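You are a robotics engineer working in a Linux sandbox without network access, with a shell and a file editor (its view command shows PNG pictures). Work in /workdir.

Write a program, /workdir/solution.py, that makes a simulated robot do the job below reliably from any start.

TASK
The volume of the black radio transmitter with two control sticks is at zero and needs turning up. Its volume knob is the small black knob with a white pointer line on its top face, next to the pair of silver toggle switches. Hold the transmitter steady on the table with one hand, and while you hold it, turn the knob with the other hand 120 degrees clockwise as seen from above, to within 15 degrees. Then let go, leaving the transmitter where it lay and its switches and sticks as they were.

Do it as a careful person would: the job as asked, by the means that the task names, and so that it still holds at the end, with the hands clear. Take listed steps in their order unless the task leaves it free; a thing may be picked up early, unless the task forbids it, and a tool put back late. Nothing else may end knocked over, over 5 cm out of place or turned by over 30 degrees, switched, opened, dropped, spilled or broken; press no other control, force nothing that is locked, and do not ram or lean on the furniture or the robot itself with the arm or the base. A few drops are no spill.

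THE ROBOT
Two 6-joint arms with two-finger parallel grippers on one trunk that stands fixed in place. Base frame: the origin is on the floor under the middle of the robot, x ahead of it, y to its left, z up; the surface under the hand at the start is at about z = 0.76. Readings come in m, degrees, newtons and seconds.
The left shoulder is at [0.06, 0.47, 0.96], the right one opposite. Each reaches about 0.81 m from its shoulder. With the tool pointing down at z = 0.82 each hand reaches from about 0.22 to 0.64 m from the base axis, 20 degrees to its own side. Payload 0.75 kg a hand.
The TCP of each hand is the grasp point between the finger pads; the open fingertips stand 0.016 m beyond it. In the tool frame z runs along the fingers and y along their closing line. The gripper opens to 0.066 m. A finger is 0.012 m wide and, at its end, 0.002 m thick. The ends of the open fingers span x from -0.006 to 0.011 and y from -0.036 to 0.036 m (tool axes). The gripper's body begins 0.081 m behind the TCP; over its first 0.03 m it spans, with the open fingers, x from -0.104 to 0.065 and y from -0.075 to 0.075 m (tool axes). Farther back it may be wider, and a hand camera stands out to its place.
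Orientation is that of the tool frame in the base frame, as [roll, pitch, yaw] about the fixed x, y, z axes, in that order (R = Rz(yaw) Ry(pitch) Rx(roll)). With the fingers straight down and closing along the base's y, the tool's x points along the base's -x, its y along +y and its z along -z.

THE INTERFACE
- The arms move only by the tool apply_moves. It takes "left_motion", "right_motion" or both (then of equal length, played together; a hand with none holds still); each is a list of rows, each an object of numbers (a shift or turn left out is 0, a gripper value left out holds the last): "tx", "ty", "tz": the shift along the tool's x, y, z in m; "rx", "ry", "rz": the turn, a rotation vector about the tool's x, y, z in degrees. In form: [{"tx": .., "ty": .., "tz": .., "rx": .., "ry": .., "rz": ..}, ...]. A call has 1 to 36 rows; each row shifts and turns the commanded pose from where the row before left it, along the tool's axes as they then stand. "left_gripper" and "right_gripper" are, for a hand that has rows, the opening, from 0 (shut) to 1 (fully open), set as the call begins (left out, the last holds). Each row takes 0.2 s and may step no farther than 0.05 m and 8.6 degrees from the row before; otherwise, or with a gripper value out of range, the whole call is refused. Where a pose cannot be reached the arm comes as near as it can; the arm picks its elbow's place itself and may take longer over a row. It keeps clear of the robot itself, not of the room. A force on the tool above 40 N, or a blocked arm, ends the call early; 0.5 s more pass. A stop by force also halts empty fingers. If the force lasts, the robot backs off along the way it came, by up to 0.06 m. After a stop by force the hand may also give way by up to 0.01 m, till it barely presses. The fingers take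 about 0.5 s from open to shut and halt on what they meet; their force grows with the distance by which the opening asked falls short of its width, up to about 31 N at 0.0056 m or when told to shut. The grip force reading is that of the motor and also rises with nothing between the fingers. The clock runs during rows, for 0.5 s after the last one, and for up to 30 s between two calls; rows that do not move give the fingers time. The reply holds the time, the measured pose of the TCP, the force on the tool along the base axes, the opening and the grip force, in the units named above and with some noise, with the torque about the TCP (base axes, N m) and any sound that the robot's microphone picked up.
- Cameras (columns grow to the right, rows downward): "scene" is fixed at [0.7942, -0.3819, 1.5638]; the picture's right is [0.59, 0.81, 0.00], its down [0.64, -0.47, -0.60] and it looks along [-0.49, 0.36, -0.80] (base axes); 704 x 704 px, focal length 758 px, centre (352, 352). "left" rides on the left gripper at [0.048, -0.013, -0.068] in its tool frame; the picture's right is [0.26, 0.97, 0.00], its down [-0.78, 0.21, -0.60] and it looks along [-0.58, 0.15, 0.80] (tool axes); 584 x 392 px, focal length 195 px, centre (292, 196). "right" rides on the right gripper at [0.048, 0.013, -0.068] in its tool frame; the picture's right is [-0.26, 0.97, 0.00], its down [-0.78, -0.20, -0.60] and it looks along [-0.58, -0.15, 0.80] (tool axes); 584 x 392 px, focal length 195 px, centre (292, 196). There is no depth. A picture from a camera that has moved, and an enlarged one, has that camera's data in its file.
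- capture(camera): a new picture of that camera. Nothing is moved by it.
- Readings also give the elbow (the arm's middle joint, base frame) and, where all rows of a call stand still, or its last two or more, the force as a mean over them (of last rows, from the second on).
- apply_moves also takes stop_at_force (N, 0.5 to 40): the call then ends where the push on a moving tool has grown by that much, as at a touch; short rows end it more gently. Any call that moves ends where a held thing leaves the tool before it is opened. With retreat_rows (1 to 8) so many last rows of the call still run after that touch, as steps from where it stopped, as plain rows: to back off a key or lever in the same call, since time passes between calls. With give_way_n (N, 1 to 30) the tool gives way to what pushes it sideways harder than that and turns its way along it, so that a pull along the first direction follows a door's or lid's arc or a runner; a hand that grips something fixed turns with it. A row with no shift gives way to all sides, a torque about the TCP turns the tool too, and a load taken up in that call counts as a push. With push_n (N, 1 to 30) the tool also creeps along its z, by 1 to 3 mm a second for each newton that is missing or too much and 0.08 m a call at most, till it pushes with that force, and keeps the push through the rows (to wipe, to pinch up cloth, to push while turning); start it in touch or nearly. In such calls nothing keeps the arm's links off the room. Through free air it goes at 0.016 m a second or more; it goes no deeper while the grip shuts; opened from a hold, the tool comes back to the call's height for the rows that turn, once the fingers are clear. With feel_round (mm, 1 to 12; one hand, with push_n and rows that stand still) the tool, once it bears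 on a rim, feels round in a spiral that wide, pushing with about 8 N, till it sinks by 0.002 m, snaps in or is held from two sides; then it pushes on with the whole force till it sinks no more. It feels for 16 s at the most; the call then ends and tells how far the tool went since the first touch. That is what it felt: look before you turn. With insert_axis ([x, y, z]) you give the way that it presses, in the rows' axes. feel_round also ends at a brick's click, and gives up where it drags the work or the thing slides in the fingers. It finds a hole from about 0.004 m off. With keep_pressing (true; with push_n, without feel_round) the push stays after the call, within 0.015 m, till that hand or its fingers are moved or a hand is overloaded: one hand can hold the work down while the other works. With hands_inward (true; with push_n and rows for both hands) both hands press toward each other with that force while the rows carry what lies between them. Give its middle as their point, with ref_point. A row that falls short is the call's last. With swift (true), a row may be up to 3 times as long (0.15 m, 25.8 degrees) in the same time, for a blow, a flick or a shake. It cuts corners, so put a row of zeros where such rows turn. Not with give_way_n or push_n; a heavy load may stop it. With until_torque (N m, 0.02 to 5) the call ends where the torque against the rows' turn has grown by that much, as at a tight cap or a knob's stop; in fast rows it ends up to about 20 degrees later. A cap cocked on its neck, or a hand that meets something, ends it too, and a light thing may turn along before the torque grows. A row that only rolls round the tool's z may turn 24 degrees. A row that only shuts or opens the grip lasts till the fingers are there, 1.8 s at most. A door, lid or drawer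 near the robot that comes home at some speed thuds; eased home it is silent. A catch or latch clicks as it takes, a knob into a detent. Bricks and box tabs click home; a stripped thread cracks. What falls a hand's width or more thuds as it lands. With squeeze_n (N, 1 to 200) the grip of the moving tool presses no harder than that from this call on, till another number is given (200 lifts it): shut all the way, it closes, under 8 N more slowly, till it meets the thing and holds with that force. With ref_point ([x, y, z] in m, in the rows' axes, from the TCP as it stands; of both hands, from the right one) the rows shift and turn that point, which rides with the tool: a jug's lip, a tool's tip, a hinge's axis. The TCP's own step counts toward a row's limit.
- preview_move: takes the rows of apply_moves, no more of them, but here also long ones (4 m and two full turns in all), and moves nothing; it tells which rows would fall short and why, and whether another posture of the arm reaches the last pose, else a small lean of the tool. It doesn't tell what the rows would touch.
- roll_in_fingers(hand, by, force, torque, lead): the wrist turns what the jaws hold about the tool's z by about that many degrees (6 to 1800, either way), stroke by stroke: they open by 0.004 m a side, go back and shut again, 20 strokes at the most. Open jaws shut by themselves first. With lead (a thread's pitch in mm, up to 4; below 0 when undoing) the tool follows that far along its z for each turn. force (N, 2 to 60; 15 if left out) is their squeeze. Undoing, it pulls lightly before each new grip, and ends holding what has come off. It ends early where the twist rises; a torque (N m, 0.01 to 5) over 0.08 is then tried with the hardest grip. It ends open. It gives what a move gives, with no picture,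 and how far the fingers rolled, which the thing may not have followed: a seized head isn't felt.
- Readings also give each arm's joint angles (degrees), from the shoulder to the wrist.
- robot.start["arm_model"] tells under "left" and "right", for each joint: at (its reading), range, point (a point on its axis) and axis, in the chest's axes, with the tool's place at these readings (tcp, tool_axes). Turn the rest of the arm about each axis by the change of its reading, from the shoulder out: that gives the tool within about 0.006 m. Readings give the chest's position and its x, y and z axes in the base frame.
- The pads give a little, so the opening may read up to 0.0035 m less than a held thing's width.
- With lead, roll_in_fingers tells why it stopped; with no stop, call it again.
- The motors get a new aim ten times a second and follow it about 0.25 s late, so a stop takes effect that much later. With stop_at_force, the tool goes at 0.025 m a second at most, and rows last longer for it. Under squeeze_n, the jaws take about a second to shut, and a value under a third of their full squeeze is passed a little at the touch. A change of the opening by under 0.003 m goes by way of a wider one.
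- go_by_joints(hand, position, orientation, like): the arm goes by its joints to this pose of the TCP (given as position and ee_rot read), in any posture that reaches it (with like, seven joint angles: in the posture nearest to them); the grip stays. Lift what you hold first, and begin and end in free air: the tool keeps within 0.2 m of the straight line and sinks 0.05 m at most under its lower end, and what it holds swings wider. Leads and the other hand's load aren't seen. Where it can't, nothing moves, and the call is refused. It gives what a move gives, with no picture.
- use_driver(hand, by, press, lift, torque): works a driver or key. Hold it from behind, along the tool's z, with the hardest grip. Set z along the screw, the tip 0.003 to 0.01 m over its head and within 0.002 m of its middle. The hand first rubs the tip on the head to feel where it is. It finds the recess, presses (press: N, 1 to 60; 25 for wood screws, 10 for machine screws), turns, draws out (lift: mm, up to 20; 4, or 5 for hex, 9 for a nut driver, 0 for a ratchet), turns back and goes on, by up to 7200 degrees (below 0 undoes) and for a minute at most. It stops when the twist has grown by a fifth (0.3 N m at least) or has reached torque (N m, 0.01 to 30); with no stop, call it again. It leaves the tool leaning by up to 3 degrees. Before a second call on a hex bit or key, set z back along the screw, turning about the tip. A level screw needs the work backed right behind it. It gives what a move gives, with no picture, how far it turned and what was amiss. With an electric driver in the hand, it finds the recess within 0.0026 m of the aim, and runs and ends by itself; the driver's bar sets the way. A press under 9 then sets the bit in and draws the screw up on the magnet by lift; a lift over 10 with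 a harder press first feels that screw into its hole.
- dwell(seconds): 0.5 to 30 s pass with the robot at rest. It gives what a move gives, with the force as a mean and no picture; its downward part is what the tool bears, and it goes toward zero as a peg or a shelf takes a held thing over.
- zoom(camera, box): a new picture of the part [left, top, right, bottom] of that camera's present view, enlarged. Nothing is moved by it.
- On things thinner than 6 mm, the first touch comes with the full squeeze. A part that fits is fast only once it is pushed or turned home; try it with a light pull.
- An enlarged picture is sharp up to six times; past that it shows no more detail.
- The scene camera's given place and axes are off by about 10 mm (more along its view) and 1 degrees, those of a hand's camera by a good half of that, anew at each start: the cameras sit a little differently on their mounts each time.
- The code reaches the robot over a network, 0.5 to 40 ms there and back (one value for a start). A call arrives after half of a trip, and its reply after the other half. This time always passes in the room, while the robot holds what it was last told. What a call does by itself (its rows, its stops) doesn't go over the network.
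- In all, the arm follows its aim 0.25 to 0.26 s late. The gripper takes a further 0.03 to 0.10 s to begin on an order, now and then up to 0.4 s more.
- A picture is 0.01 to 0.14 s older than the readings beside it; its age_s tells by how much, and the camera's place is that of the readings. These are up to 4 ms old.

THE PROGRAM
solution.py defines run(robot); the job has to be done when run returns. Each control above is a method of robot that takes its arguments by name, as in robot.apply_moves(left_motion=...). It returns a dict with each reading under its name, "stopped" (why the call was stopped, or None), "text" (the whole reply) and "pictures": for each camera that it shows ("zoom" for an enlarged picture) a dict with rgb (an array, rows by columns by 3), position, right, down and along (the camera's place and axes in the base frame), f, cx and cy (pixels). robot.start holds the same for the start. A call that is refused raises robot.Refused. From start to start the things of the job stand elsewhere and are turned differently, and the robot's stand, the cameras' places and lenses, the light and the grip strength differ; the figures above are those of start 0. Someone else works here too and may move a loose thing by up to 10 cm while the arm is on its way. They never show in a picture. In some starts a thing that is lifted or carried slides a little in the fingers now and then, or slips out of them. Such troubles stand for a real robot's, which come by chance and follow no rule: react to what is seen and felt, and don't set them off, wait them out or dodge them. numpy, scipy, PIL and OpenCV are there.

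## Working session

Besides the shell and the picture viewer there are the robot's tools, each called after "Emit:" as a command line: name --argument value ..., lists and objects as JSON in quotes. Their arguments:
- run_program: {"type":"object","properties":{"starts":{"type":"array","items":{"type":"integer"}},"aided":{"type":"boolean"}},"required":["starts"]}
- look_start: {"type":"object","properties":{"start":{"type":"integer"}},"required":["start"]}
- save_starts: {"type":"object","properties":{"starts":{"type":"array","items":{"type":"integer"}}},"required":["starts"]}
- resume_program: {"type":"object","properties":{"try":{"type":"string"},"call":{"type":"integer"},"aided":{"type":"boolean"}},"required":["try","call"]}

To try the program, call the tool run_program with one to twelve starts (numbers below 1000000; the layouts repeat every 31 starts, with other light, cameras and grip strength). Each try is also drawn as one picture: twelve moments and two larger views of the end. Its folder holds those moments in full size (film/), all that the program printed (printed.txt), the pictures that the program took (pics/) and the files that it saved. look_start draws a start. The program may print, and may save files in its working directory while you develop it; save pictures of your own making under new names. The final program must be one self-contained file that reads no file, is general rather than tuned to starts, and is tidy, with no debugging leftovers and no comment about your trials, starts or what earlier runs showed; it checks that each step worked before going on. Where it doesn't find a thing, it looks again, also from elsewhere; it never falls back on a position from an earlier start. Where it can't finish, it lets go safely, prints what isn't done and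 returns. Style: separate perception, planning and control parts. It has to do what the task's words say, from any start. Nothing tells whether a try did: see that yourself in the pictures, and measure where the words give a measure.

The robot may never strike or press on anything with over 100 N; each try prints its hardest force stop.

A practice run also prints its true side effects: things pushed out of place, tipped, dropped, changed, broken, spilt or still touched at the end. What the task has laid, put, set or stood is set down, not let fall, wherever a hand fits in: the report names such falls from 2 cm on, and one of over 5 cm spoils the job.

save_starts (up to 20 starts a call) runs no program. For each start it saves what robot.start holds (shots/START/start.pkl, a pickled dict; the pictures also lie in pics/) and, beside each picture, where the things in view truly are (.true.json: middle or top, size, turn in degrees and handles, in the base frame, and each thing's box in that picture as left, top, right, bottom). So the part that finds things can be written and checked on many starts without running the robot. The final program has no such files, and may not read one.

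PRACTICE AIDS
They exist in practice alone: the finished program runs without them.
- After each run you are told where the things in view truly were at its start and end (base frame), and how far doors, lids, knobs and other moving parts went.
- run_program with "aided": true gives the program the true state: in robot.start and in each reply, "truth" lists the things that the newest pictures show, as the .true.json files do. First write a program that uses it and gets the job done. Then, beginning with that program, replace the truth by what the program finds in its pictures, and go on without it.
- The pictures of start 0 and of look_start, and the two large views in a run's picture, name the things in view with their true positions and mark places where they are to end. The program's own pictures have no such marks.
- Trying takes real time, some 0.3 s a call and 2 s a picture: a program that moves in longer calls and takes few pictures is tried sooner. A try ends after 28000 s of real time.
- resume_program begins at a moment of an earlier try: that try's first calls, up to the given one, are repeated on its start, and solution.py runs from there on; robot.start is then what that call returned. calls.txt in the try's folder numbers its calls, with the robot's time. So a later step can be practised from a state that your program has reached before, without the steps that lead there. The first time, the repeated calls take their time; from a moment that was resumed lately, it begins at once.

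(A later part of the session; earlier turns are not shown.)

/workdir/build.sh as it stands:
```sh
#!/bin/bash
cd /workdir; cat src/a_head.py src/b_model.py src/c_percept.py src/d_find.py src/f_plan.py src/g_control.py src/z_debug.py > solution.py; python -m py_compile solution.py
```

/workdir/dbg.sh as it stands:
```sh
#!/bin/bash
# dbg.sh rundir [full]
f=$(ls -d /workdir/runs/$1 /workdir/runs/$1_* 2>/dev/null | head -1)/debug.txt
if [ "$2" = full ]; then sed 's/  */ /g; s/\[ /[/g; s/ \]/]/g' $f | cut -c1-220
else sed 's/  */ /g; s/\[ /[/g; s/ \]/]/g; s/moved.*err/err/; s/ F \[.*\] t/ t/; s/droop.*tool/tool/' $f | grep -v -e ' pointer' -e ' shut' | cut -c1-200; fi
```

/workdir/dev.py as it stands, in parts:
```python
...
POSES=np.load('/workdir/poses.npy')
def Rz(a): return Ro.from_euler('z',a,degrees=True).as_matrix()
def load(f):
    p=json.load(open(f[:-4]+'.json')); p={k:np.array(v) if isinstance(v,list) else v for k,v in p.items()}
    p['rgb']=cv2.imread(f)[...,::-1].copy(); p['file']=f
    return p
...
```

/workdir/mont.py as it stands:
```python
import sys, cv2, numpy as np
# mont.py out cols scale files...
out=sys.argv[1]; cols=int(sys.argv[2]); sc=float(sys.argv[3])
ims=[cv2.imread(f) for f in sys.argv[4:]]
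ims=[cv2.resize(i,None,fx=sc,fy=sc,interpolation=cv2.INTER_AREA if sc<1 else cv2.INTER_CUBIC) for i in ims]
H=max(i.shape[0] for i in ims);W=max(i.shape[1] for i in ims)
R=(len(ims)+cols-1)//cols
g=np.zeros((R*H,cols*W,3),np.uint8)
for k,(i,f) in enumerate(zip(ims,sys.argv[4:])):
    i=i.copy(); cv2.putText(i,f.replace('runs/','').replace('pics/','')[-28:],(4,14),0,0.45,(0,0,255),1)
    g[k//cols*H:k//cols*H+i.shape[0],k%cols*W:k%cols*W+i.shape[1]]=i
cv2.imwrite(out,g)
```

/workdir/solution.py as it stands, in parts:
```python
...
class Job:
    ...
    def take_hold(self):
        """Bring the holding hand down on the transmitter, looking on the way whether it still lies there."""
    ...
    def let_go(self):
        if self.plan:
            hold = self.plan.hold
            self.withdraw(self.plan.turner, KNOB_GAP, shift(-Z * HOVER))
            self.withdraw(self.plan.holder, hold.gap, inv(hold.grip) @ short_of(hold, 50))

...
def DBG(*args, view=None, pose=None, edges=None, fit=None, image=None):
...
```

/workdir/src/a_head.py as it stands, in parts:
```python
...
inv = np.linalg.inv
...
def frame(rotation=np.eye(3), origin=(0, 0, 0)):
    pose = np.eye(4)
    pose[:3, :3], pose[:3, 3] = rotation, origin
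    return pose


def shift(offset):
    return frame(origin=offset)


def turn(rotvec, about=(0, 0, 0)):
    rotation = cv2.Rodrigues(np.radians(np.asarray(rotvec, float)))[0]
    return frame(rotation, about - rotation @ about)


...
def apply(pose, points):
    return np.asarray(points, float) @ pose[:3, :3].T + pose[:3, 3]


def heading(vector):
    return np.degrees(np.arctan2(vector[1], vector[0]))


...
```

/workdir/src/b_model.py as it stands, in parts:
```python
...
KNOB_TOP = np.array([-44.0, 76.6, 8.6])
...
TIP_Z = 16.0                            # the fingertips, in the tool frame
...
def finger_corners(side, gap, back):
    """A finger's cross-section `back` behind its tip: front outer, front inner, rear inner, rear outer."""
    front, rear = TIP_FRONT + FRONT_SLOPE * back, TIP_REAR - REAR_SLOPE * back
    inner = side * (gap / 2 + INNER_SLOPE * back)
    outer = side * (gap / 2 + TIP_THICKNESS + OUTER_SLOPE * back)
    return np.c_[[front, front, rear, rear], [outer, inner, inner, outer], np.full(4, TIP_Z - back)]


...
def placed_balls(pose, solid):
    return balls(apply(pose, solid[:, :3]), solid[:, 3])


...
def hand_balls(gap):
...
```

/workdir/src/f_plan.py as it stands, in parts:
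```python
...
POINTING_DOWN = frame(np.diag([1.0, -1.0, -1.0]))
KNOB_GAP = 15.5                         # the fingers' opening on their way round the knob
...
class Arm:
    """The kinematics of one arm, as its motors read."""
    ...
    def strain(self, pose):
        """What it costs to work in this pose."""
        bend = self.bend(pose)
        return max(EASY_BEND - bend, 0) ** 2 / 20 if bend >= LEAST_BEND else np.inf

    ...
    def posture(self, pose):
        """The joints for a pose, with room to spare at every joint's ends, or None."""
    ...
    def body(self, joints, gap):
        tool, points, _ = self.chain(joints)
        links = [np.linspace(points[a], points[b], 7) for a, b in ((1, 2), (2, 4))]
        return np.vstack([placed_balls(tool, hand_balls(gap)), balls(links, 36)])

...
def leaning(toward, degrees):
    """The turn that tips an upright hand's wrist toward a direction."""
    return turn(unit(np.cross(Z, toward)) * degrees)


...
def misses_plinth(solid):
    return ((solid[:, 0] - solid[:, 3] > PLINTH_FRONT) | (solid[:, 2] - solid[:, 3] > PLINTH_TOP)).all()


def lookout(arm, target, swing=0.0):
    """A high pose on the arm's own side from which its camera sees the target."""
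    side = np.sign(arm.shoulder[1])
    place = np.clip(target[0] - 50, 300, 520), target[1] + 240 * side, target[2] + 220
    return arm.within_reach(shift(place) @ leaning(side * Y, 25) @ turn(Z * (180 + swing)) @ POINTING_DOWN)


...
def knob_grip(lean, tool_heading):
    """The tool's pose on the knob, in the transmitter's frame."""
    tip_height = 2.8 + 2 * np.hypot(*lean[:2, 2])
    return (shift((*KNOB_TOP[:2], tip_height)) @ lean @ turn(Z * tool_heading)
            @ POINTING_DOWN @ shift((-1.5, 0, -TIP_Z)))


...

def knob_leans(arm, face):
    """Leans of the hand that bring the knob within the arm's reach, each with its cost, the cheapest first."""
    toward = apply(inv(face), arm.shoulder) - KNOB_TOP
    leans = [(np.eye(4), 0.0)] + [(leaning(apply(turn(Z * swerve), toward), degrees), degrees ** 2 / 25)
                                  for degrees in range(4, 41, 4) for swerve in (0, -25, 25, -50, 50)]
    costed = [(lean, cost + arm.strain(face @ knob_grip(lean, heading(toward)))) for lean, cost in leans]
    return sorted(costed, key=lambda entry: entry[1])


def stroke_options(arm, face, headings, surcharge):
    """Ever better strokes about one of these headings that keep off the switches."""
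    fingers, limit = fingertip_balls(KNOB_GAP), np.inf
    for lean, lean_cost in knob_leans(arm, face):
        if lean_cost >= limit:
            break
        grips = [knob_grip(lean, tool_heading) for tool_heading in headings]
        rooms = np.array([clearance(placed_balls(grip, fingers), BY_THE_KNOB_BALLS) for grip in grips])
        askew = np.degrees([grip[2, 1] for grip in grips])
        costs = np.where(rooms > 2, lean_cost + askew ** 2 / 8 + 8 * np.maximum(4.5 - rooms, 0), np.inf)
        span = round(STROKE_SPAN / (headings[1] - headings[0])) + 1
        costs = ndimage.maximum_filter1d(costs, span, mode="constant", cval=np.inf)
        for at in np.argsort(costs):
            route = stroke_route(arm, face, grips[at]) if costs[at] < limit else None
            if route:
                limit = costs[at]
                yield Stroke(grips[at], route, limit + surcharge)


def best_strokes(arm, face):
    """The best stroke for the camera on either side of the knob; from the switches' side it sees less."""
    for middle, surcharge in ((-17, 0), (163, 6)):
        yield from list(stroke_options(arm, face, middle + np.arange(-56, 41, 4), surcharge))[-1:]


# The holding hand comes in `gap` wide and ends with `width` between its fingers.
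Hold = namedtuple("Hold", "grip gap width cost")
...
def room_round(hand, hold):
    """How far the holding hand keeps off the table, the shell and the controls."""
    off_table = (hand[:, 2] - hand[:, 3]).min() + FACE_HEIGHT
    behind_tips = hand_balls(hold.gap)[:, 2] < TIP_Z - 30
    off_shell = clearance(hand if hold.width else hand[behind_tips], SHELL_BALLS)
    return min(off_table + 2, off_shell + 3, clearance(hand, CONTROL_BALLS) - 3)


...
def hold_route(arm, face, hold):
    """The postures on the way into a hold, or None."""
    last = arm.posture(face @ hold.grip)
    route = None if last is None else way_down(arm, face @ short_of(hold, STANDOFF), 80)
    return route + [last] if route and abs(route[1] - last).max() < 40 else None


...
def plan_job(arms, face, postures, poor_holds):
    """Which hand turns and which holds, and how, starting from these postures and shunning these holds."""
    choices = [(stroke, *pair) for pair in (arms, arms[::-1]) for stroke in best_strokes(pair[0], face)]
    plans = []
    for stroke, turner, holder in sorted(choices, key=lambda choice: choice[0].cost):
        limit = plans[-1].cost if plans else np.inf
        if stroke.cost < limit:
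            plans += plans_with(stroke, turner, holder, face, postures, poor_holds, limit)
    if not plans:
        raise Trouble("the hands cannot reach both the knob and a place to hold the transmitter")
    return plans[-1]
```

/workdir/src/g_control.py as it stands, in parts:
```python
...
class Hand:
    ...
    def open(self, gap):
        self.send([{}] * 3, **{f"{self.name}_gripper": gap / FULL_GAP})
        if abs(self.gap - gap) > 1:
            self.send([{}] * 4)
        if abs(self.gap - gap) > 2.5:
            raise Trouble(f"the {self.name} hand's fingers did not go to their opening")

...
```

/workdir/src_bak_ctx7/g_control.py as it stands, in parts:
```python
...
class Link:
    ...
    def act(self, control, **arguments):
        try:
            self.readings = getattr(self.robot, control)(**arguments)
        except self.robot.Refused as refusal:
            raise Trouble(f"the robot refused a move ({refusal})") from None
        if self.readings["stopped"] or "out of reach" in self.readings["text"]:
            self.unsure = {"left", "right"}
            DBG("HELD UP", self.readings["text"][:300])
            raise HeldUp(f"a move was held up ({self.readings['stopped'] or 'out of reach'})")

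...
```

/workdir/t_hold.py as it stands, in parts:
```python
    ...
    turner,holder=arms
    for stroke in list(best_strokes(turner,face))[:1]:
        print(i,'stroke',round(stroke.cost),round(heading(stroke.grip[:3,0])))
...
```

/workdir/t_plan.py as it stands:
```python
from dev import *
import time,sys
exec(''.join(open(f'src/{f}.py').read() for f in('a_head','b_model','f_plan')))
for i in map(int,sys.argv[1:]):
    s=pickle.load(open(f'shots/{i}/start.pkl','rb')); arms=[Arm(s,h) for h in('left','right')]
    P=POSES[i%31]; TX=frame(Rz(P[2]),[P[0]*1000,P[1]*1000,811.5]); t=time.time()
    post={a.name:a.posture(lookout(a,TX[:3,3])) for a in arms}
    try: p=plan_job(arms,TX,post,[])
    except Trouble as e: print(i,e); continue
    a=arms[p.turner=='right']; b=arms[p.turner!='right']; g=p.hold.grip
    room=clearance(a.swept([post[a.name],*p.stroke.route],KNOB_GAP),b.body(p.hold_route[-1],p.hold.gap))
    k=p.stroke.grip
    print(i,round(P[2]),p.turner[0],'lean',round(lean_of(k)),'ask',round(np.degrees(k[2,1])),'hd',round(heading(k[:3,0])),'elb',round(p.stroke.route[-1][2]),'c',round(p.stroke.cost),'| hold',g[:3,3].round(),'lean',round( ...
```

View /workdir/runs/024_start40/film.png

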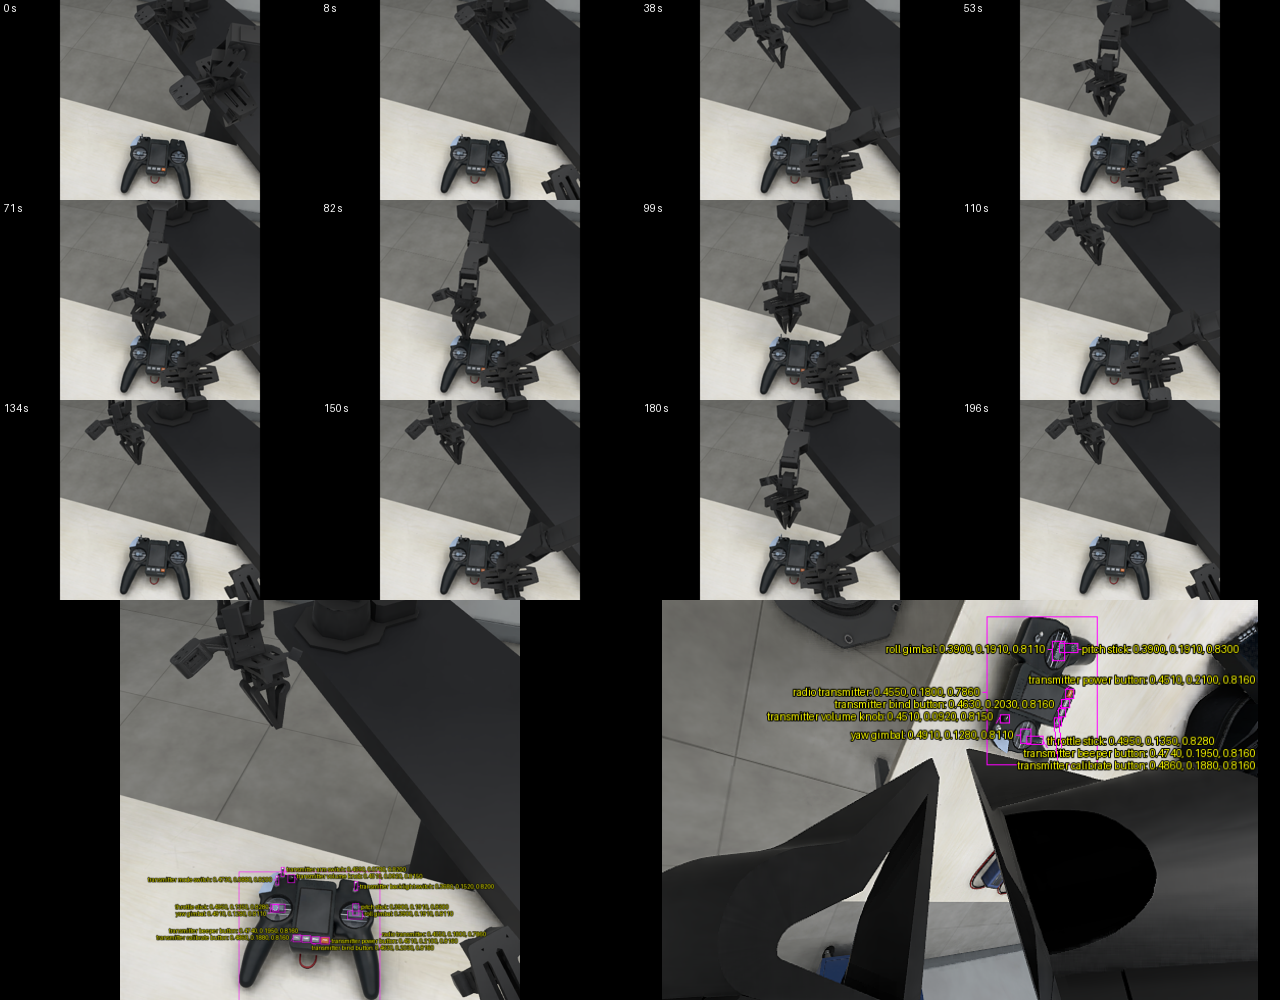

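```bash
cd /workdir && ./dbg.sh 024_start32 | grep -v -e ' fit ' -e ridge | cut -c1-170 | head -60; ls runs/024_start32/pics runs/024_start32/film
```

```text
1 fingers 104 108 0.15
2 fingers 100 108 0.15
5 left face [340.15 207.67 808.25] -162.9 change [13.15 -16.33 -3.25] tool [-32.91 -210.13 217.49]
7 right face [343.39 203.72 809.04] -165.6 change [1.39 -2.28 -2.46] tool [101.09 252.92 214.61]
8 PLAN left lean 3.99999999999995 -17.01627345590036 [44.42 32.07 89.17 -3.73 56.35 30.51] hold [20.39 76.62 13.63] 75.00000000000001 0.0 [58.14 52.73 84.54 142.73 37.16 
9 right err [1.35 0.85 0.49] t 30.5
11 right face [338. 202.76 805.46] -165.0 change [-5.39 -0.96 -3.57] tool [29.28 113.74 152.84]
12 right err [0.78 -0.01 0.82] t 34.8
14 right face [336.13 201.16 804.72] -164.7 change [-1.87 -1.6 -0.74] tool [37.31 113.58 70.73]
15 right err [0.39 0.09 -0.81] t 37.1
17 right face [335.82 201.49 805.01] -164.8 change [-0.31 0.33 0.29] tool [29.28 96.09 40.31]
18 right err [-0.5 -0.91 -2.13] t 40.6
19 in place? 0.0 [-0.5 -0.91 6.87]
20 right err [0.96 1.6 7.51] t 42.1
21 pic [584 392]
22 held? 7.507752202521942 [-1.0, -4.3, 2.5]
23 in place? 0.0 [0.47 0.69 1.18]
24 in place? 0.0 [0.47 0.69 1.18]
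25 right err [2.65 5.72 22.15] t 44.1
26 pic [584 392]
27 held? 22.15473748552165 [-1.9, -4.1, 7.3]
28 in place? 0.0 [3.12 6.4 1.33]
29 left err [0.7 0.51 0.98] t 50.2
31 left face [338.33 210.23 808.73] -162.1 change [-1.82 2.56 0.47] tool [-44.53 82.21 121.85]
32 left err [1.32 -0.55 2.11] t 54.9
34 left face [338.77 211.48 809.72] -162.4 change [0.44 1.25 0.99] tool [-43.49 78.33 42.06]
36 POINTER 90.0 0.0
37 line up [-0.74 1.68 1.12]
38 left err [0.61 -0.48 1.63] t 56.9
40 left face [338.88 211.73 809.75] -162.6 change [0.11 0.24 0.03] tool [-44.12 77.44 30.58]
42 POINTER 90.0 0.0
43 line up [-0.52 0.78 1.6]
44 left err [-0. 0.08 0.75] t 59.2
46 left face [338.96 211.75 809.69] -162.5 change [0.09 0.02 -0.06] tool [-44.13 76.84 19.81]
48 POINTER 92.0 -2.0
49 line up [0.24 -0.05 0.8]
51 left face [338.93 211.73 809.8] -162.6 change [-0.03 -0.02 0.11] tool [-44.64 77.19 19.77]
53 POINTER 90.0 0.0
54 line up [-0.35 0.32 0.77]
55 held? 22.179589117760315 [-1.2, -2.4, 8.8]
56 in place? 0.0 [3.25 6.63 1.36]
59 left face [339.68 212.03 809.55] -163.0 change [0.75 0.3 -0.24] tool [-44.31 77.63 19.9]
61 POINTER 61.0 29.0
63 left face [339.67 212.1 809.71] -163.1 change [-0.01 0.08 0.16] tool [-44.75 77.31 19.69]
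65 POINTER 59.0 31.0
66 line up [-0.49 0.51 0.69]
67 held? 22.20046098112323 [-0.2, -1.8, 7.3]
68 in place? 0.0 [3.32 6.67 1.38]
71 left face [339.52 211.92 809.65] -163.0 change [-0.15 -0.18 -0.06] tool [-44.7 77.11 20.06]
73 POINTER 29.0 61.0
75 left face [339.6 212.03 809.67] -163.0 change [0.08 0.11 0.02] tool [-44.65 77.23 20.22]
77 POINTER 29.0 61.0
78 line up [-0.38 0.41 1.22]
79 held? 22.18226503755136 [1.3, 2.0, 7.1]
80 in place? 0.0 [3.23 6.54 1.36]
83 left face [339.9 211.75 809.68] -163.5 change [0.3 -0.27 0.01] tool [-44.38 77.65 20.27]
85 POINTER 2.0 88.0
87 left face [339.87 211.88 809.74] -163.5 change [-0.03 0.13 0.06] tool [-44.81 77.3 20.12]
89 POINTER 2.0 88.0
90 line up [-0.57 0.52 1.13]
runs/024_start32/film:
00_0s.png
01_10s.png
02_25s.png
03_37s.png
04_50s.png
05_57s.png
06_68s.png
07_74s.png
08_86s.png
09_99s.png
10_105s.png
11_116s.png

runs/024_start32/pics:
000_left.json
000_left.png
000_right.json
000_right.png
000_scene.json
000_scene.png
002_zoom.json
002_zoom.png
004_zoom.json
004_zoom.png
005_scene.json
005_scene.png
009_left.json
009_left.png
010_zoom.json
010_zoom.png
011_right.json
011_right.png
012_zoom.json
012_zoom.png
017_zoom.json
017_zoom.png
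019_zoom.json
019_zoom.png
022_zoom.json
022_zoom.png
026_right.json
026_right.png
029_right.json
029_right.png
033_zoom.json
033_zoom.png
035_zoom.json
035_zoom.png
038_zoom.json
038_zoom.png
040_zoom.json
040_zoom.png
042_zoom.json
042_zoom.png
048_zoom.json
048_zoom.png
051_zoom.json
051_zoom.png
057_zoom.json
057_zoom.png
059_zoom.json
059_zoom.png
065_zoom.json
065_zoom.png
067_zoom.json
067_zoom.png
073_zoom.json
073_zoom.png
076_zoom.json
076_zoom.png
```

View /workdir/runs/024_start32/film.png

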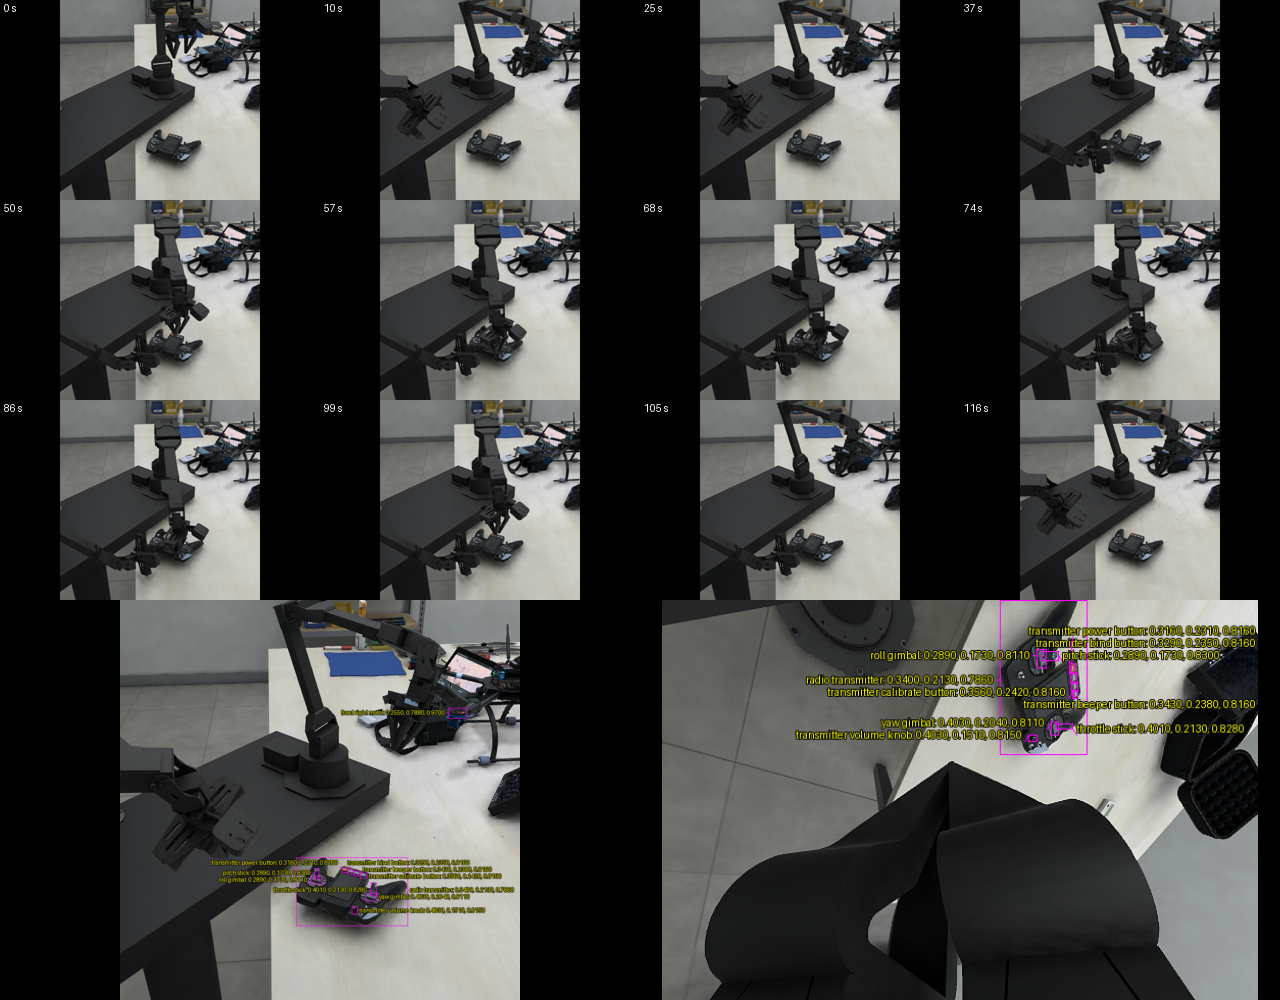

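```bash
cd /workdir && python mont.py m1.png 2 1.0 runs/024_start32/pics/022_zoom.png runs/024_start32/pics/026_right.png runs/024_start32/pics/029_right.png runs/024_start32/pics/033_zoom.png; ./dbg.sh 024_start32 full | sed -n 18,30p
```

```text
18 right moved [1. 5.1 -6.52 0.47 -1.42 0.22] miss [0. 0.09 0.18 0.04 0.02 0.08] sag [1.51 0.35] fr [1.19 0.4] err [-0.5 -0.91 -2.13] F [-2.8, -6.5, -0.6] t 40.6
19 in place? 0.0 [-0.5 -0.91 6.87]
20 right moved [0. 1.92 -0.72 0.89 1.01 -1.1] miss [0.02 -0.58 -0.02 0.3 0.19 -0.1] sag [1.52 0.39] fr [1.18 0.44] err [0.96 1.6 7.51] F [-1.0, -4.3, 2.5] t 42.1
21 pic [584 392]
22 held? 7.507752202521942 [-1.0, -4.3, 2.5]
23 in place? 0.0 [0.47 0.69 1.18]
24 in place? 0.0 [0.47 0.69 1.18]
25 right moved [0. 3.25 -1.38 1.27 1.6 -1.6] miss [0.04 -1.61 -0.35 0.24 0.41 0.5] sag [1.52 0.39] fr [1.18 0.44] err [2.65 5.72 22.15] F [-1.9, -4.1, 7.3] t 44.1
26 pic [584 392]
27 held? 22.15473748552165 [-1.9, -4.1, 7.3]
28 in place? 0.0 [3.12 6.4 1.33]
29 left moved [51.93 42.88 -37.83 -27.89 -12.46 56.1] miss [-0.12 -0.02 -0.17 0.04 0.19 0.1] sag [1.5 0.45] fr [1.2 0.35] err [0.7 0.51 0.98] F [-0.9, 0.4, -1.0] t 50.2
30 fit 270 325 0.11
```

View /workdir/m1.png

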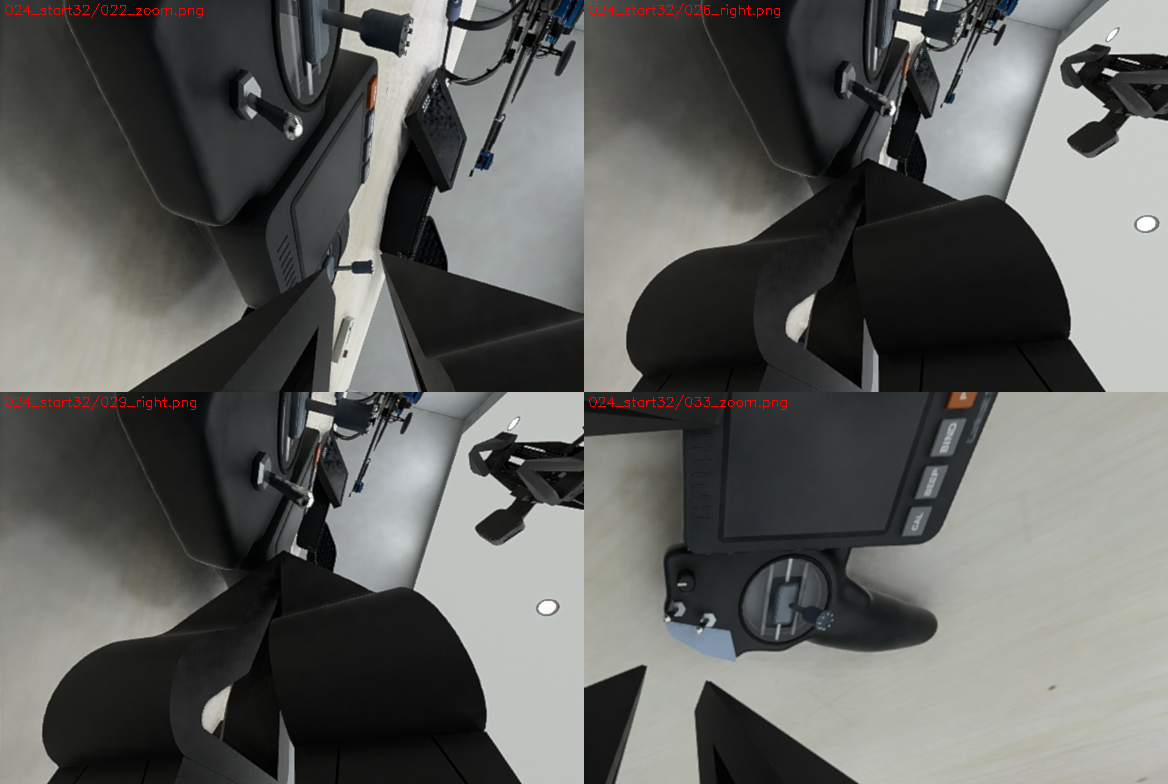

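```bash
cd /workdir && for r in 020_start31 020_start77 020_start88 020_start89 019_start46 019_start57 019_start58; do echo == $r; ./dbg.sh $r full | grep -B1 -m3 "held?" | grep moved | cut -c1-200; done
```

```text
== 020_start31
== 020_start77
== 020_start88
== 020_start89
== 019_start46
== 019_start57
== 019_start58
```

```bash
cd /workdir && for r in 020_start31 020_start77 020_start88 020_start89 019_start46 019_start57 019_start58; do echo == $r; ./dbg.sh $r full | grep -B3 -m1 "held?" | cut -c1-200; done
```

```text
== 020_start31
20 left moved [0.14 0.16 -0.35 0.33 -0.23 -0.22] miss [-0.04 0.06 -0.07 -0.32 0.11 0.22] sag [1.48 0.56] fr [1.22 0.32] err [0.02 0.42 -0.67] F [0.1, -0.2, -2.2] t 34.9
21 left moved [-0. 0.98 0. 0. -0. -0.] miss [-0.04 -0.87 0.14 0.99 -0.09 -0.8] sag [1.49 0.55] fr [1.21 0.3] err [2.16 -1.36 10.76] F [0.0, 0.3, 2.3] t 36.5
22 pic [584 392]
23 held? 10.758590693348651 0.0 [0.0, 0.3, 2.3] [-0.11 0.53 4.11]
== 020_start77
21 right moved [1.44 7.59 -11.78 -10.1 1.12 11.41] miss [0.05 -0.01 0.09 -0.5 0.17 0.49] sag [1.45 0.48] fr [1.25 0.32] err [-1.09 -0.38 -1.14] F [-0.1, -1.2, -1.2] t 34.9
22 right moved [-0. 0.99 0. 0. -0. -0.] miss [-0.17 -0.45 -0.14 0.1 -0.22 0.3] sag [1.44 0.49] fr [1.26 0.34] err [3.56 0.4 6.83] F [4.3, 3.2, 1.7] t 36.6
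23 pic [584 392]
24 held? 6.832954899082324 0.0 [4.3, 3.2, 1.7] [0.75 -2.07 -0.28]
== 020_start88
20 right moved [0.16 0.33 -0.86 0.15 0.18 -0.01] miss [-0.07 -0.07 0.25 -0.14 0.14 -0.09] sag [1.4 0.53] fr [1.3 0.55] err [-0.25 -1.32 -1.29] F [-2.9, -3.4, 0.8] t 34.6
21 right moved [-0. 0.97 0. 0. -0. -0.] miss [-0.07 -0.78 -0.32 0.01 0.09 0.1] sag [1.39 0.58] fr [1.31 0.6] err [2.7 1.9 11.79] F [-0.6, -1.8, 4.5] t 36.1
22 pic [584 392]
23 held? 11.79074618831487 0.0 [-0.6, -1.8, 4.5] [0.72 -1.29 4.52]
== 020_start89
19 left moved [0.28 7.19 -10.1 -0.65 2.6 0.87] miss [-0.04 0.11 -0.29 -0.16 0.21 0.03] sag [1.56 0.42] fr [1.14 0.36] err [0.76 0.41 0.28] F [10.7, -7.4, -0.1] t 31.0
20 left moved [-0. 1. 0. 0. -0. -0.] miss [-0.02 -0.46 -0.02 0.01 -0.5 0.1] sag [1.58 0.36] fr [1.12 0.3] err [2.42 -1.35 6.62] F [-6.5, 5.3, 1.8] t 32.5
21 pic [584 392]
22 held? 6.620803289715468 0.1 [-6.5, 5.3, 1.8] [1.12 0.54 0.92]
== 019_start46
20 right moved [1.47 7.09 -11.15 -13.05 -0.21 14.69] miss [-0.04 0.02 -0.08 0.56 0.21 -0.99] sag [1.47 0.34] fr [1.23 0.4] err [-0.09 0.51 0.7] F [5.6, 5.3, -2.3] t 41.0
21 right moved [-0. 1.46 -0.38 3.41 -0.34 -3.56] miss [-0.25 -0.47 -0.3 -1.52 0.04 1.86] sag [1.47 0.32] fr [1.23 0.38] err [3.92 -0.4 6.57] F [-1.2, -3.8, 2.8] t 42.6
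22 pic [584 392]
23 held? 6.569337045077873 0.1 [-1.2, -3.8, 2.8] [3.83 0.12 1.27]
== 019_start57
19 right moved [1.61 7.56 -12.02 -6.58 1.53 8.26] miss [-0.12 -0.17 0.2 0.18 -0.04 -0.36] sag [1.5 0.48] fr [1.2 0.49] err [0.96 -0.95 0.86] F [-1.1, -2.5, -0.5] t 39.7
20 right moved [0. 1.36 -0.33 1.29 -0.66 -1.51] miss [-0.19 -0.21 -0.3 0.72 -0.43 -0.49] sag [1.47 0.52] fr [1.23 0.53] err [4.23 0.73 6.15] F [15.4, 14.4, -0.6] t 41.2
21 pic [584 392]
22 held? 6.14870493323383 0.0 [15.4, 14.4, -0.6] [5.19 -0.22 1.01]
== 019_start58
18 left moved [0.33 7.6 -10.6 -1.08 3.01 1.35] miss [0.09 0.25 -0.31 -0.11 0.2 0.55] sag [1.51 0.5] fr [1.19 0.32] err [-0.37 -0.76 -1.14] F [-5.6, 4.4, -0.2] t 37.5
19 left moved [-0. 1.04 0.29 0.05 -1.33 -0.07] miss [-0.01 -0.31 -0.39 0.05 0.13 0.07] sag [1.56 0.44] fr [1.14 0.26] err [1.67 -1.28 6.23] F [8.1, -5.5, 0.3] t 39.1
20 pic [584 392]
21 held? 6.2312999402282685 0.0 [8.1, -5.5, 0.3] [1.29 -2.04 -0.91]
```

```bash
cd /workdir && time python t_hold.py 9
```

```text
9 stroke 1 -17
   [20.  61.   4.5] [ 69  60 -40 345 -33  11  14] route [ 72  61  54 -71  46 164] 14
   [20.  61.   4.5] [ 71  60 -40 255  80  11   9] route [ 73  62  52 -71  46 253] 9
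   [20.  61.   4.5] [ 72  60 -40 330 -11  11   7] none [ 72  61  55 -72  46 180] None
   [20.  61.   4.5] [ 72  60 -30 165  18  12   5] route [ 70  57  63 -79  34  -2] 5
   [20.  61.   4.5] [ 73  65 -30   0 -41  15   8] none [ 70  57  66 -92  35 175] None
   [20.  61.   4.5] [ 73  75 -10 195  36  13  14] route [  65   55   79 -153   32   48] 14
   [20.  61.   4.5] [ 75  75 -10  15 -36  15  11] none [ 64  54  80  25 -31  49] None
   [20.  61.   4.5] [ 75  70 -10 195  35  18   6] route [  65   53   78 -147   25   42] 6
   [20.  61.   4.5] [ 75  75   0 210  44  15   9] none None None
   [24.  63.   4.5] [ 70  55 -40 345 -30  12   7] route [ 72  60  52 -62  46 156] 7
   [24.  63.   4.5] [ 71  65 -30   0 -41  12  11] none [ 71  56  67 -93  35 176] None
   [24.  63.   4.5] [ 72  60 -30 255  85  13   6] route [ 71  56  64 -80  34 269] 6
   [24.  63.   4.5] [ 73  75 -10  15 -36  15  14] none [ 64  54  80  25 -32  50] None
   [24.  63.   4.5] [ 75  75   0 210  44  14  11] none None None
   [24.  63.   4.5] [ 75  70 -10  15 -35  19   6] none [ 64  53  79  31 -25  44] None
   [24.  63.   4.5] [ 76  80 -10  30 -59  11  13] none [ 65  56  81  22 -38  38] None
   [24.  63.   4.5] [ 76  75 -10 210  58  13   8] route [  65   55   80 -153   32   34] 8
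   [24.  63.   4.5] [ 77  75 -10   0 -11  12   6] none [ 64  54  81  25 -32  65] None
   [38. 61.  0.] [ 80  75   0 210  42   7  15] none None None
   [38. 61.  0.] [ 81  75 -10   0 -10   7  13] none [ 65  55  79  25 -32  66] None
   [38. 61.  0.] [ 81  75 -10  15 -34   6  20] none [ 65  55  79  25 -32  51] None
   [38. 61.  0.] [ 82  55 -30 255  81   4   8] route [ 71  57  59 -66  34 256] 8
   [38. 61.  0.] [ 83  55 -40 255  77   4  11] route [ 73  63  48 -61  47 246] 11
   [38. 61.  0.] [ 83  75   0  15 -18   8   6] none [ 61  55  80  -2 -30  81] None
   [38. 61.  0.] [ 84  75   0 195  18   7   9] none None None
   [38. 61.  0.] [ 84  70   0 210  41   6   7] none None None
   [38. 61.  0.] [ 85  55 -40 105 -52   5   6] none [ 74  65  44 -59  48  33] None
[-175. -104.    2. -175. -105. -175.] [175.  70. 178. 175. 126. 175.]
real	0m12.209s
user	0m11.365s
sys	0m0.939s
```

```bash
cd /workdir && python - <<'E'
import re
s=open('src/f_plan.py').read()
old=s[s.index('def knob_leans(arm, face):'):s.index('def stroke_options(')]
new='''def knob_leans(arm, face, toward, angles):
    """Leans of the hand roughly toward a direction, each with its cost, the cheapest first."""
    leans = {(degrees, swerve if degrees else 0) for degrees in angles for swerve in (0, -25, 25, -50, 50)}
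    costed = []
    for degrees, swerve in sorted(leans):
        lean = leaning(apply(turn(Z * swerve), toward), degrees)
        costed.append((lean, degrees ** 2 / 25 + arm.strain(face @ knob_grip(lean, heading(toward)))))
    return sorted(costed, key=lambda entry: entry[1])


'''
s=s.replace(old,new)
s=s.replace('def stroke_options(arm, face, headings, surcharge):','def stroke_options(arm, face, leans, headings, surcharge):')
s=s.replace('for lean, lean_cost in knob_leans(arm, face):','for lean, lean_cost in leans:')
old=s[s.index('def best_strokes(arm, face):'):s.index('# The holding hand comes in')]
new='''def best_strokes(turner, holder, face):
    """The best strokes with the hand leaning for reach, or away from the other hand for room.

    Its camera may be on either side of the knob; from the switches' side it sees less.
    """
    own, other = (apply(inv(face), arm.shoulder) - KNOB_TOP for arm in (turner, holder))
    for leans in (knob_leans(turner, face, own, range(0, 41, 4)), knob_leans(turner, face, -other, [12])):
        for middle, surcharge in ((-17, 0), (163, 6)):
            yield from list(stroke_options(turner, face, leans, middle + np.arange(-56, 41, 4), surcharge))[-1:]


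'''
s=s.replace(old,new)
s=s.replace('best_strokes(pair[0], face)','best_strokes(*pair, face)')
open('src/f_plan.py','w').write(s)
E
python t_plan.py 9 1 & python t_plan.py 20 13 ; wait
```

```text
20 84 l lean 4 ask 0 hd -17 elb 57 c 1 | hold [-88. -63. -25.] lean 0 w 29.0 c 16 elb 39 apart 24 room 11 x [0.2 1.  0. ] [43. 62. 39.  0. 78. 62.] 12
9 148 r lean 28 ask 24 hd -26 elb 44 c 132 | hold [ 88. -63. -25.] lean 0 w 29.0 c 0 elb 109 apart 97 room 11 x [-0.2  1.   0. ] [ 29.  27. 109.   0.  44.  99.] 13
13 70 l lean 4 ask 1 hd -17 elb 71 c 1 | hold [-88. -63. -25.] lean 0 w 29.0 c 9 elb 57 apart 33 room 11 x [0.2 1.  0. ] [46. 53. 57.  0. 70. 79.] 8
1 -164 l lean 4 ask 1 hd -17 elb 90 c 1 | hold [20. 77. 13.] lean 75 w 0.0 c 72 elb 86 apart 27 room 13 x [ 0.9 -0.3 -0.4] [ 59.  52.  86. 143.  37. -90.] 9
```

```bash
cd /workdir && sed -i 's/for stroke in list(best_strokes(turner,face))\[:1\]:/for stroke in list(best_strokes(turner,holder,face)):/; s/SPOTS=np.array(.*/SPOTS=np.array([(20,61,4.5)],float)/; s/print(i,.stroke.,round(stroke.cost),round(heading(stroke.grip\[:3,0\])))/print(i,"stroke",round(stroke.cost),round(heading(stroke.grip[:3,0])),round(lean_of(stroke.grip)),stroke.grip[:3,2].round(2))/' t_hold.py && time python t_hold.py 9
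```

```text
9 stroke 1 -17 4 [-0.07  0.01 -1.  ]
   [20.  61.   4.5] [ 69  60 -40 345 -33  11  14] route [ 72  61  54 -71  46 164] 14
   [20.  61.   4.5] [ 71  60 -40 255  80  11   9] route [ 73  62  52 -71  46 253] 9
   [20.  61.   4.5] [ 72  60 -40 330 -11  11   7] none [ 72  61  55 -72  46 180] None
   [20.  61.   4.5] [ 72  60 -30 165  18  12   5] route [ 70  57  63 -79  34  -2] 5
   [20.  61.   4.5] [ 73  65 -30   0 -41  15   8] none [ 70  57  66 -92  35 175] None
   [20.  61.   4.5] [ 73  75 -10 195  36  13  14] route [  65   55   79 -153   32   48] 14
   [20.  61.   4.5] [ 75  75 -10  15 -36  15  11] none [ 64  54  80  25 -31  49] None
   [20.  61.   4.5] [ 75  70 -10 195  35  18   6] route [  65   53   78 -147   25   42] 6
   [20.  61.   4.5] [ 75  75   0 210  44  15   9] none None None
9 stroke 23 147 16 [-0.22  0.17 -0.96]
   [20.  61.   4.5] [ 71  80 -10 135 -60  11  21] route [  66   57   79 -156   38  111] 21
   [20.  61.   4.5] [ 72  75 -10 210  58  13  16] route [  65   55   79 -153   32   33] 16
   [20.  61.   4.5] [ 72  75 -10 195  36  13  15] route [  65   55   79 -153   32   48] 15
   [20.  61.   4.5] [ 72  65 -30  15 -61  11   9] route [ 71  57  66 -92  35 159] 9
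   [20.  61.   4.5] [ 72  75 -10  30 -58  17  15] none [ 64  54  80  26 -31  34] None
   [20.  61.   4.5] [ 72  70 -10  30 -57  19  12] none [ 64  53  79  32 -24  28] None
   [20.  61.   4.5] [ 73  80 -10  30 -59  11  18] none [ 64  56  80  22 -38  38] None
   [20.  61.   4.5] [ 74  75   0 210  44  15  13] none None None
   [20.  61.   4.5] [ 74  75 -10 315  59  12  13] none [ 65  55  79  27 -32 108] None
9 stroke 11 -25 12 [-0.15  0.14 -0.98]
   [20.  61.   4.5] [ 70  80 -10  30 -59  11  23] none [ 64  56  80  22 -38  38] None
   [20.  61.   4.5] [ 71  75 -10 195  36  13  18] route [  65   55   79 -153   32   48] 18
   [20.  61.   4.5] [ 71  65 -30   0 -41  15  11] none [ 70  57  66 -92  35 175] None
   [20.  61.   4.5] [ 71  80 -10 135 -60  11  20] route [  66   57   79 -156   38  111] 20
   [20.  61.   4.5] [ 72  75 -10  30 -58  17  17] none [ 64  54  80  26 -31  34] None
   [20.  61.   4.5] [ 72  75 -10  15 -36  15  15] none [ 64  54  80  25 -31  49] None
   [20.  61.   4.5] [ 72  60 -40 345 -33  11   6] route [ 72  61  54 -71  46 164] 6
   [20.  61.   4.5] [ 73  75 -10 210  58  13  15] route [  65   55   79 -153   32   33] 15
   [20.  61.   4.5] [ 73  65 -20  15 -48  17   8] none [  67   53   73 -109   25  181] None
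9 stroke 24 147 12 [-0.15  0.14 -0.98]
   [20.  61.   4.5] [ 71  75 -10  30 -58  17  19] none [ 64  54  80  26 -31  34] None
   [20.  61.   4.5] [ 71  80 -10  30 -59  11  22] none [ 64  56  80  22 -38  38] None
   [20.  61.   4.5] [ 71  75 -10 195  36  13  18] route [  65   55   79 -153   32   48] 18
   [20.  61.   4.5] [ 71  80 -10 135 -60  11  21] route [  66   57   79 -156   38  111] 21
   [20.  61.   4.5] [ 72  65 -30   0 -41  15  10] none [ 70  57  66 -92  35 175] None
   [20.  61.   4.5] [ 72  75 -10 210  58  13  15] route [  65   55   79 -153   32   33] 15
   [20.  61.   4.5] [ 73  65 -20  15 -48  17   8] none [  67   53   73 -109   25  181] None
   [20.  61.   4.5] [ 73  75 -10  15 -36  15  15] none [ 64  54  80  25 -31  49] None
   [20.  61.   4.5] [ 73  80   0  45 -66  14  18] none [ 60  56  81  -1 -37  49] None
[-175. -104.    2. -175. -105. -175.] [175.  70. 178. 175. 126. 175.]
real	0m15.264s
user	0m14.487s
sys	0m0.961s
```

```bash
cd /workdir && cat > t_near.py <<'E'
from dev import *
import time,sys
exec(''.join(open(f'src/{f}.py').read() for f in('a_head','b_model','f_plan')))
i=9
s=pickle.load(open(f'shots/{i}/start.pkl','rb')); arms=[Arm(s,h) for h in('left','right')]
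P=POSES[i%31]; face=frame(Rz(P[2]),[P[0]*1000,P[1]*1000,811.5])
post={a.name:a.posture(lookout(a,face[:3,3])) for a in arms}
turner,holder=arms
stroke=next(best_strokes(turner,holder,face))
spot=np.array((20,61,4.5)); sh=apply(inv(face),holder.shoulder)
np.set_printoptions(suppress=True,precision=0)
for lean,sw,roll in((60,-40,345),(75,-10,195),(80,-10,135),(75,-15,180),(75,-15,210),(80,-15,180),(80,-15,150),(65,-30,0)):
    grip=shift(spot)@leaning(apply(turn(Z*sw),sh-spot),lean)@turn(Z*roll)@POINTING_DOWN@shift((-3.5,0,-TIP_Z))
    tips=apply(grip,np.vstack([finger_corners(side,0,0) for side in(-1,1)]))
    hold=Hold(shift(spot-tips[tips[:,2].argmin()])@grip,0.,0.,30+lean/3)
    hand=placed_balls(face@hold.grip,hand_balls(0.))
    print(lean,sw,roll,'x',hold.grip[:3,0].round(2)*100,'plinth',misses_plinth(hand),'room',room_round(placed_balls(hold.grip,hand_balls(0.)),hold).round(),holder.posture(face@hold.grip),hold_route(holder,face,hold) is not None)
    for n,j in enumerate(stroke.route):
        b=turner.body(j,KNOB_GAP); d=cdist(b[:,:3],hand[:,:3])-b[:,3:]-hand[:,3]
        a,c=np.unravel_index(d.argmin(),d.shape)
        print('   ',n,d.min().round(),hand_balls(KNOB_GAP)[a] if a<len(hand_balls(KNOB_GAP)) else 'link',hand_balls(0.)[c])
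E
python t_near.py
```

```text
60 -40 345 x [ 85. -41. -33.] plinth True room 11.0 [ 72.  61.  54. -71.  46. 164.] True
    0 62.0 [ 24. -23. -50.  12.] [ -8.  56. -97.  23.]
    1 21.0 [ 10. -56. -97.  23.] [ -85.    0. -117.   32.]
    2 16.0 [ 10. -56. -97.  23.] [ -85.    0. -117.   32.]
    3 14.0 [ -8. -56. -97.  23.] [ -85.    0. -117.   32.]
75 -10 195 x [-93.   2.  36.] plinth True room 13.0 [  65.   55.   79. -153.   32.   48.] True
    0 63.0 [ 8. -9. 16.  1.] [ 56. -15. -80.  15.]
    1 27.0 [ 16. -27. -24.   1.] [ 24. -15. -50.  12.]
    2 17.0 [ 24. -23. -50.  12.] [ 24. -15. -50.  12.]
    3 14.0 [ 10. -56. -97.  23.] [ 10. -56. -97.  23.]
80 -10 135 x [-77.  20. -60.] plinth True room 11.0 [  66.   57.   79. -156.   38.  111.] True
    0 70.0 [ 11. -15.   4.   1.] [ -8. -56. -97.  23.]
    1 27.0 [ 10. -56. -97.  23.] [ -8. -56. -97.  23.]
    2 16.0 [ 10. -56. -97.  23.] [ -8. -56. -97.  23.]
    3 12.0 [ -8. -56. -97.  23.] [ -8. -56. -97.  23.]
75 -15 180 x [-97.  15.  20.] plinth False room 12.0 [  67.   56.   78. -141.   34.   50.] True
    0 72.0 [ 13. -20.  -9.   1.] [ 10. -56. -97.  23.]
    1 28.0 [ 10. -56. -97.  23.] [ 10. -56. -97.  23.]
    2 21.0 [ 24. -23. -50.  12.] [ 24. -15. -50.  12.]
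    3 12.0 [ 10. -56. -97.  23.] [ 10. -56. -97.  23.]
75 -15 210 x [-76.  -1.  65.] plinth True room 7.0 [  67.   56.   77. -141.   34.   19.] True
    0 61.0 [ 11. -15.   4.   1.] [ 56. -15. -80.  15.]
    1 26.0 [ 10. -56. -97.  23.] [ 56. -15. -80.  15.]
    2 14.0 [ 10. -56. -97.  23.] [ 56. -15. -80.  15.]
    3 8.0 [ -8. -56. -97.  23.] [ 56. -15. -80.  15.]
80 -15 180 x [-96.  17.  21.] plinth False room 1.0 [  67.   58.   78. -146.   40.   54.] True
    0 78.0 [ 8. -9. 16.  1.] [ 24. -15. -50.  12.]
    1 36.0 [ 16. -27. -24.   1.] [ 24. -15. -50.  12.]
    2 26.0 [ 24. -23. -50.  12.] [ 24. -15. -50.  12.]
    3 21.0 [ 10. -56. -97.  23.] [ 10. -56. -97.  23.]
80 -15 150 x [-92.  25. -30.] plinth False room 3.0 [  68.   58.   77. -144.   40.   83.] True
    0 76.0 [ 13. -20.  -9.   1.] [ 10. -56. -97.  23.]
    1 32.0 [ 10. -56. -97.  23.] [ 10. -56. -97.  23.]
    2 25.0 [ 10. -56. -97.  23.] [ 10. -56. -97.  23.]
    3 18.0 [ 10. -56. -97.  23.] [ 10. -56. -97.  23.]
65 -30 0 x [ 88. -23. -41.] plinth True room 15.0 None False
    0 69.0 [ 16. -27. -24.   1.] [ -85.    0. -117.   32.]
    1 17.0 [ -8. -56. -97.  23.] [ -85.    0. -117.   32.]
    2 8.0 [ 10. -56. -97.  23.] [ -85.    0. -117.   32.]
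    3 10.0 [ -8. -56. -97.  23.] [ -85.    0. -117.   32.]
```

```bash
cd /workdir && cp runs/023_start40/solution.py solution.py && python - <<'E'
s=open('solution.py').read()
s=s.replace('DBG("HELD UP", self.readings["text"][:300])','DBG("HELD UP", [l for l in self.readings["text"].splitlines() if "reach" in l or "right_joint" in l], arguments)')
s=s.replace("    job.take_hold(); job.let_go()","    try:\n        job.take_hold(); job.let_go()\n    except Trouble as e: print(e)")
open('solution.py','w').write(s)
E
```

```text
(no output)
```

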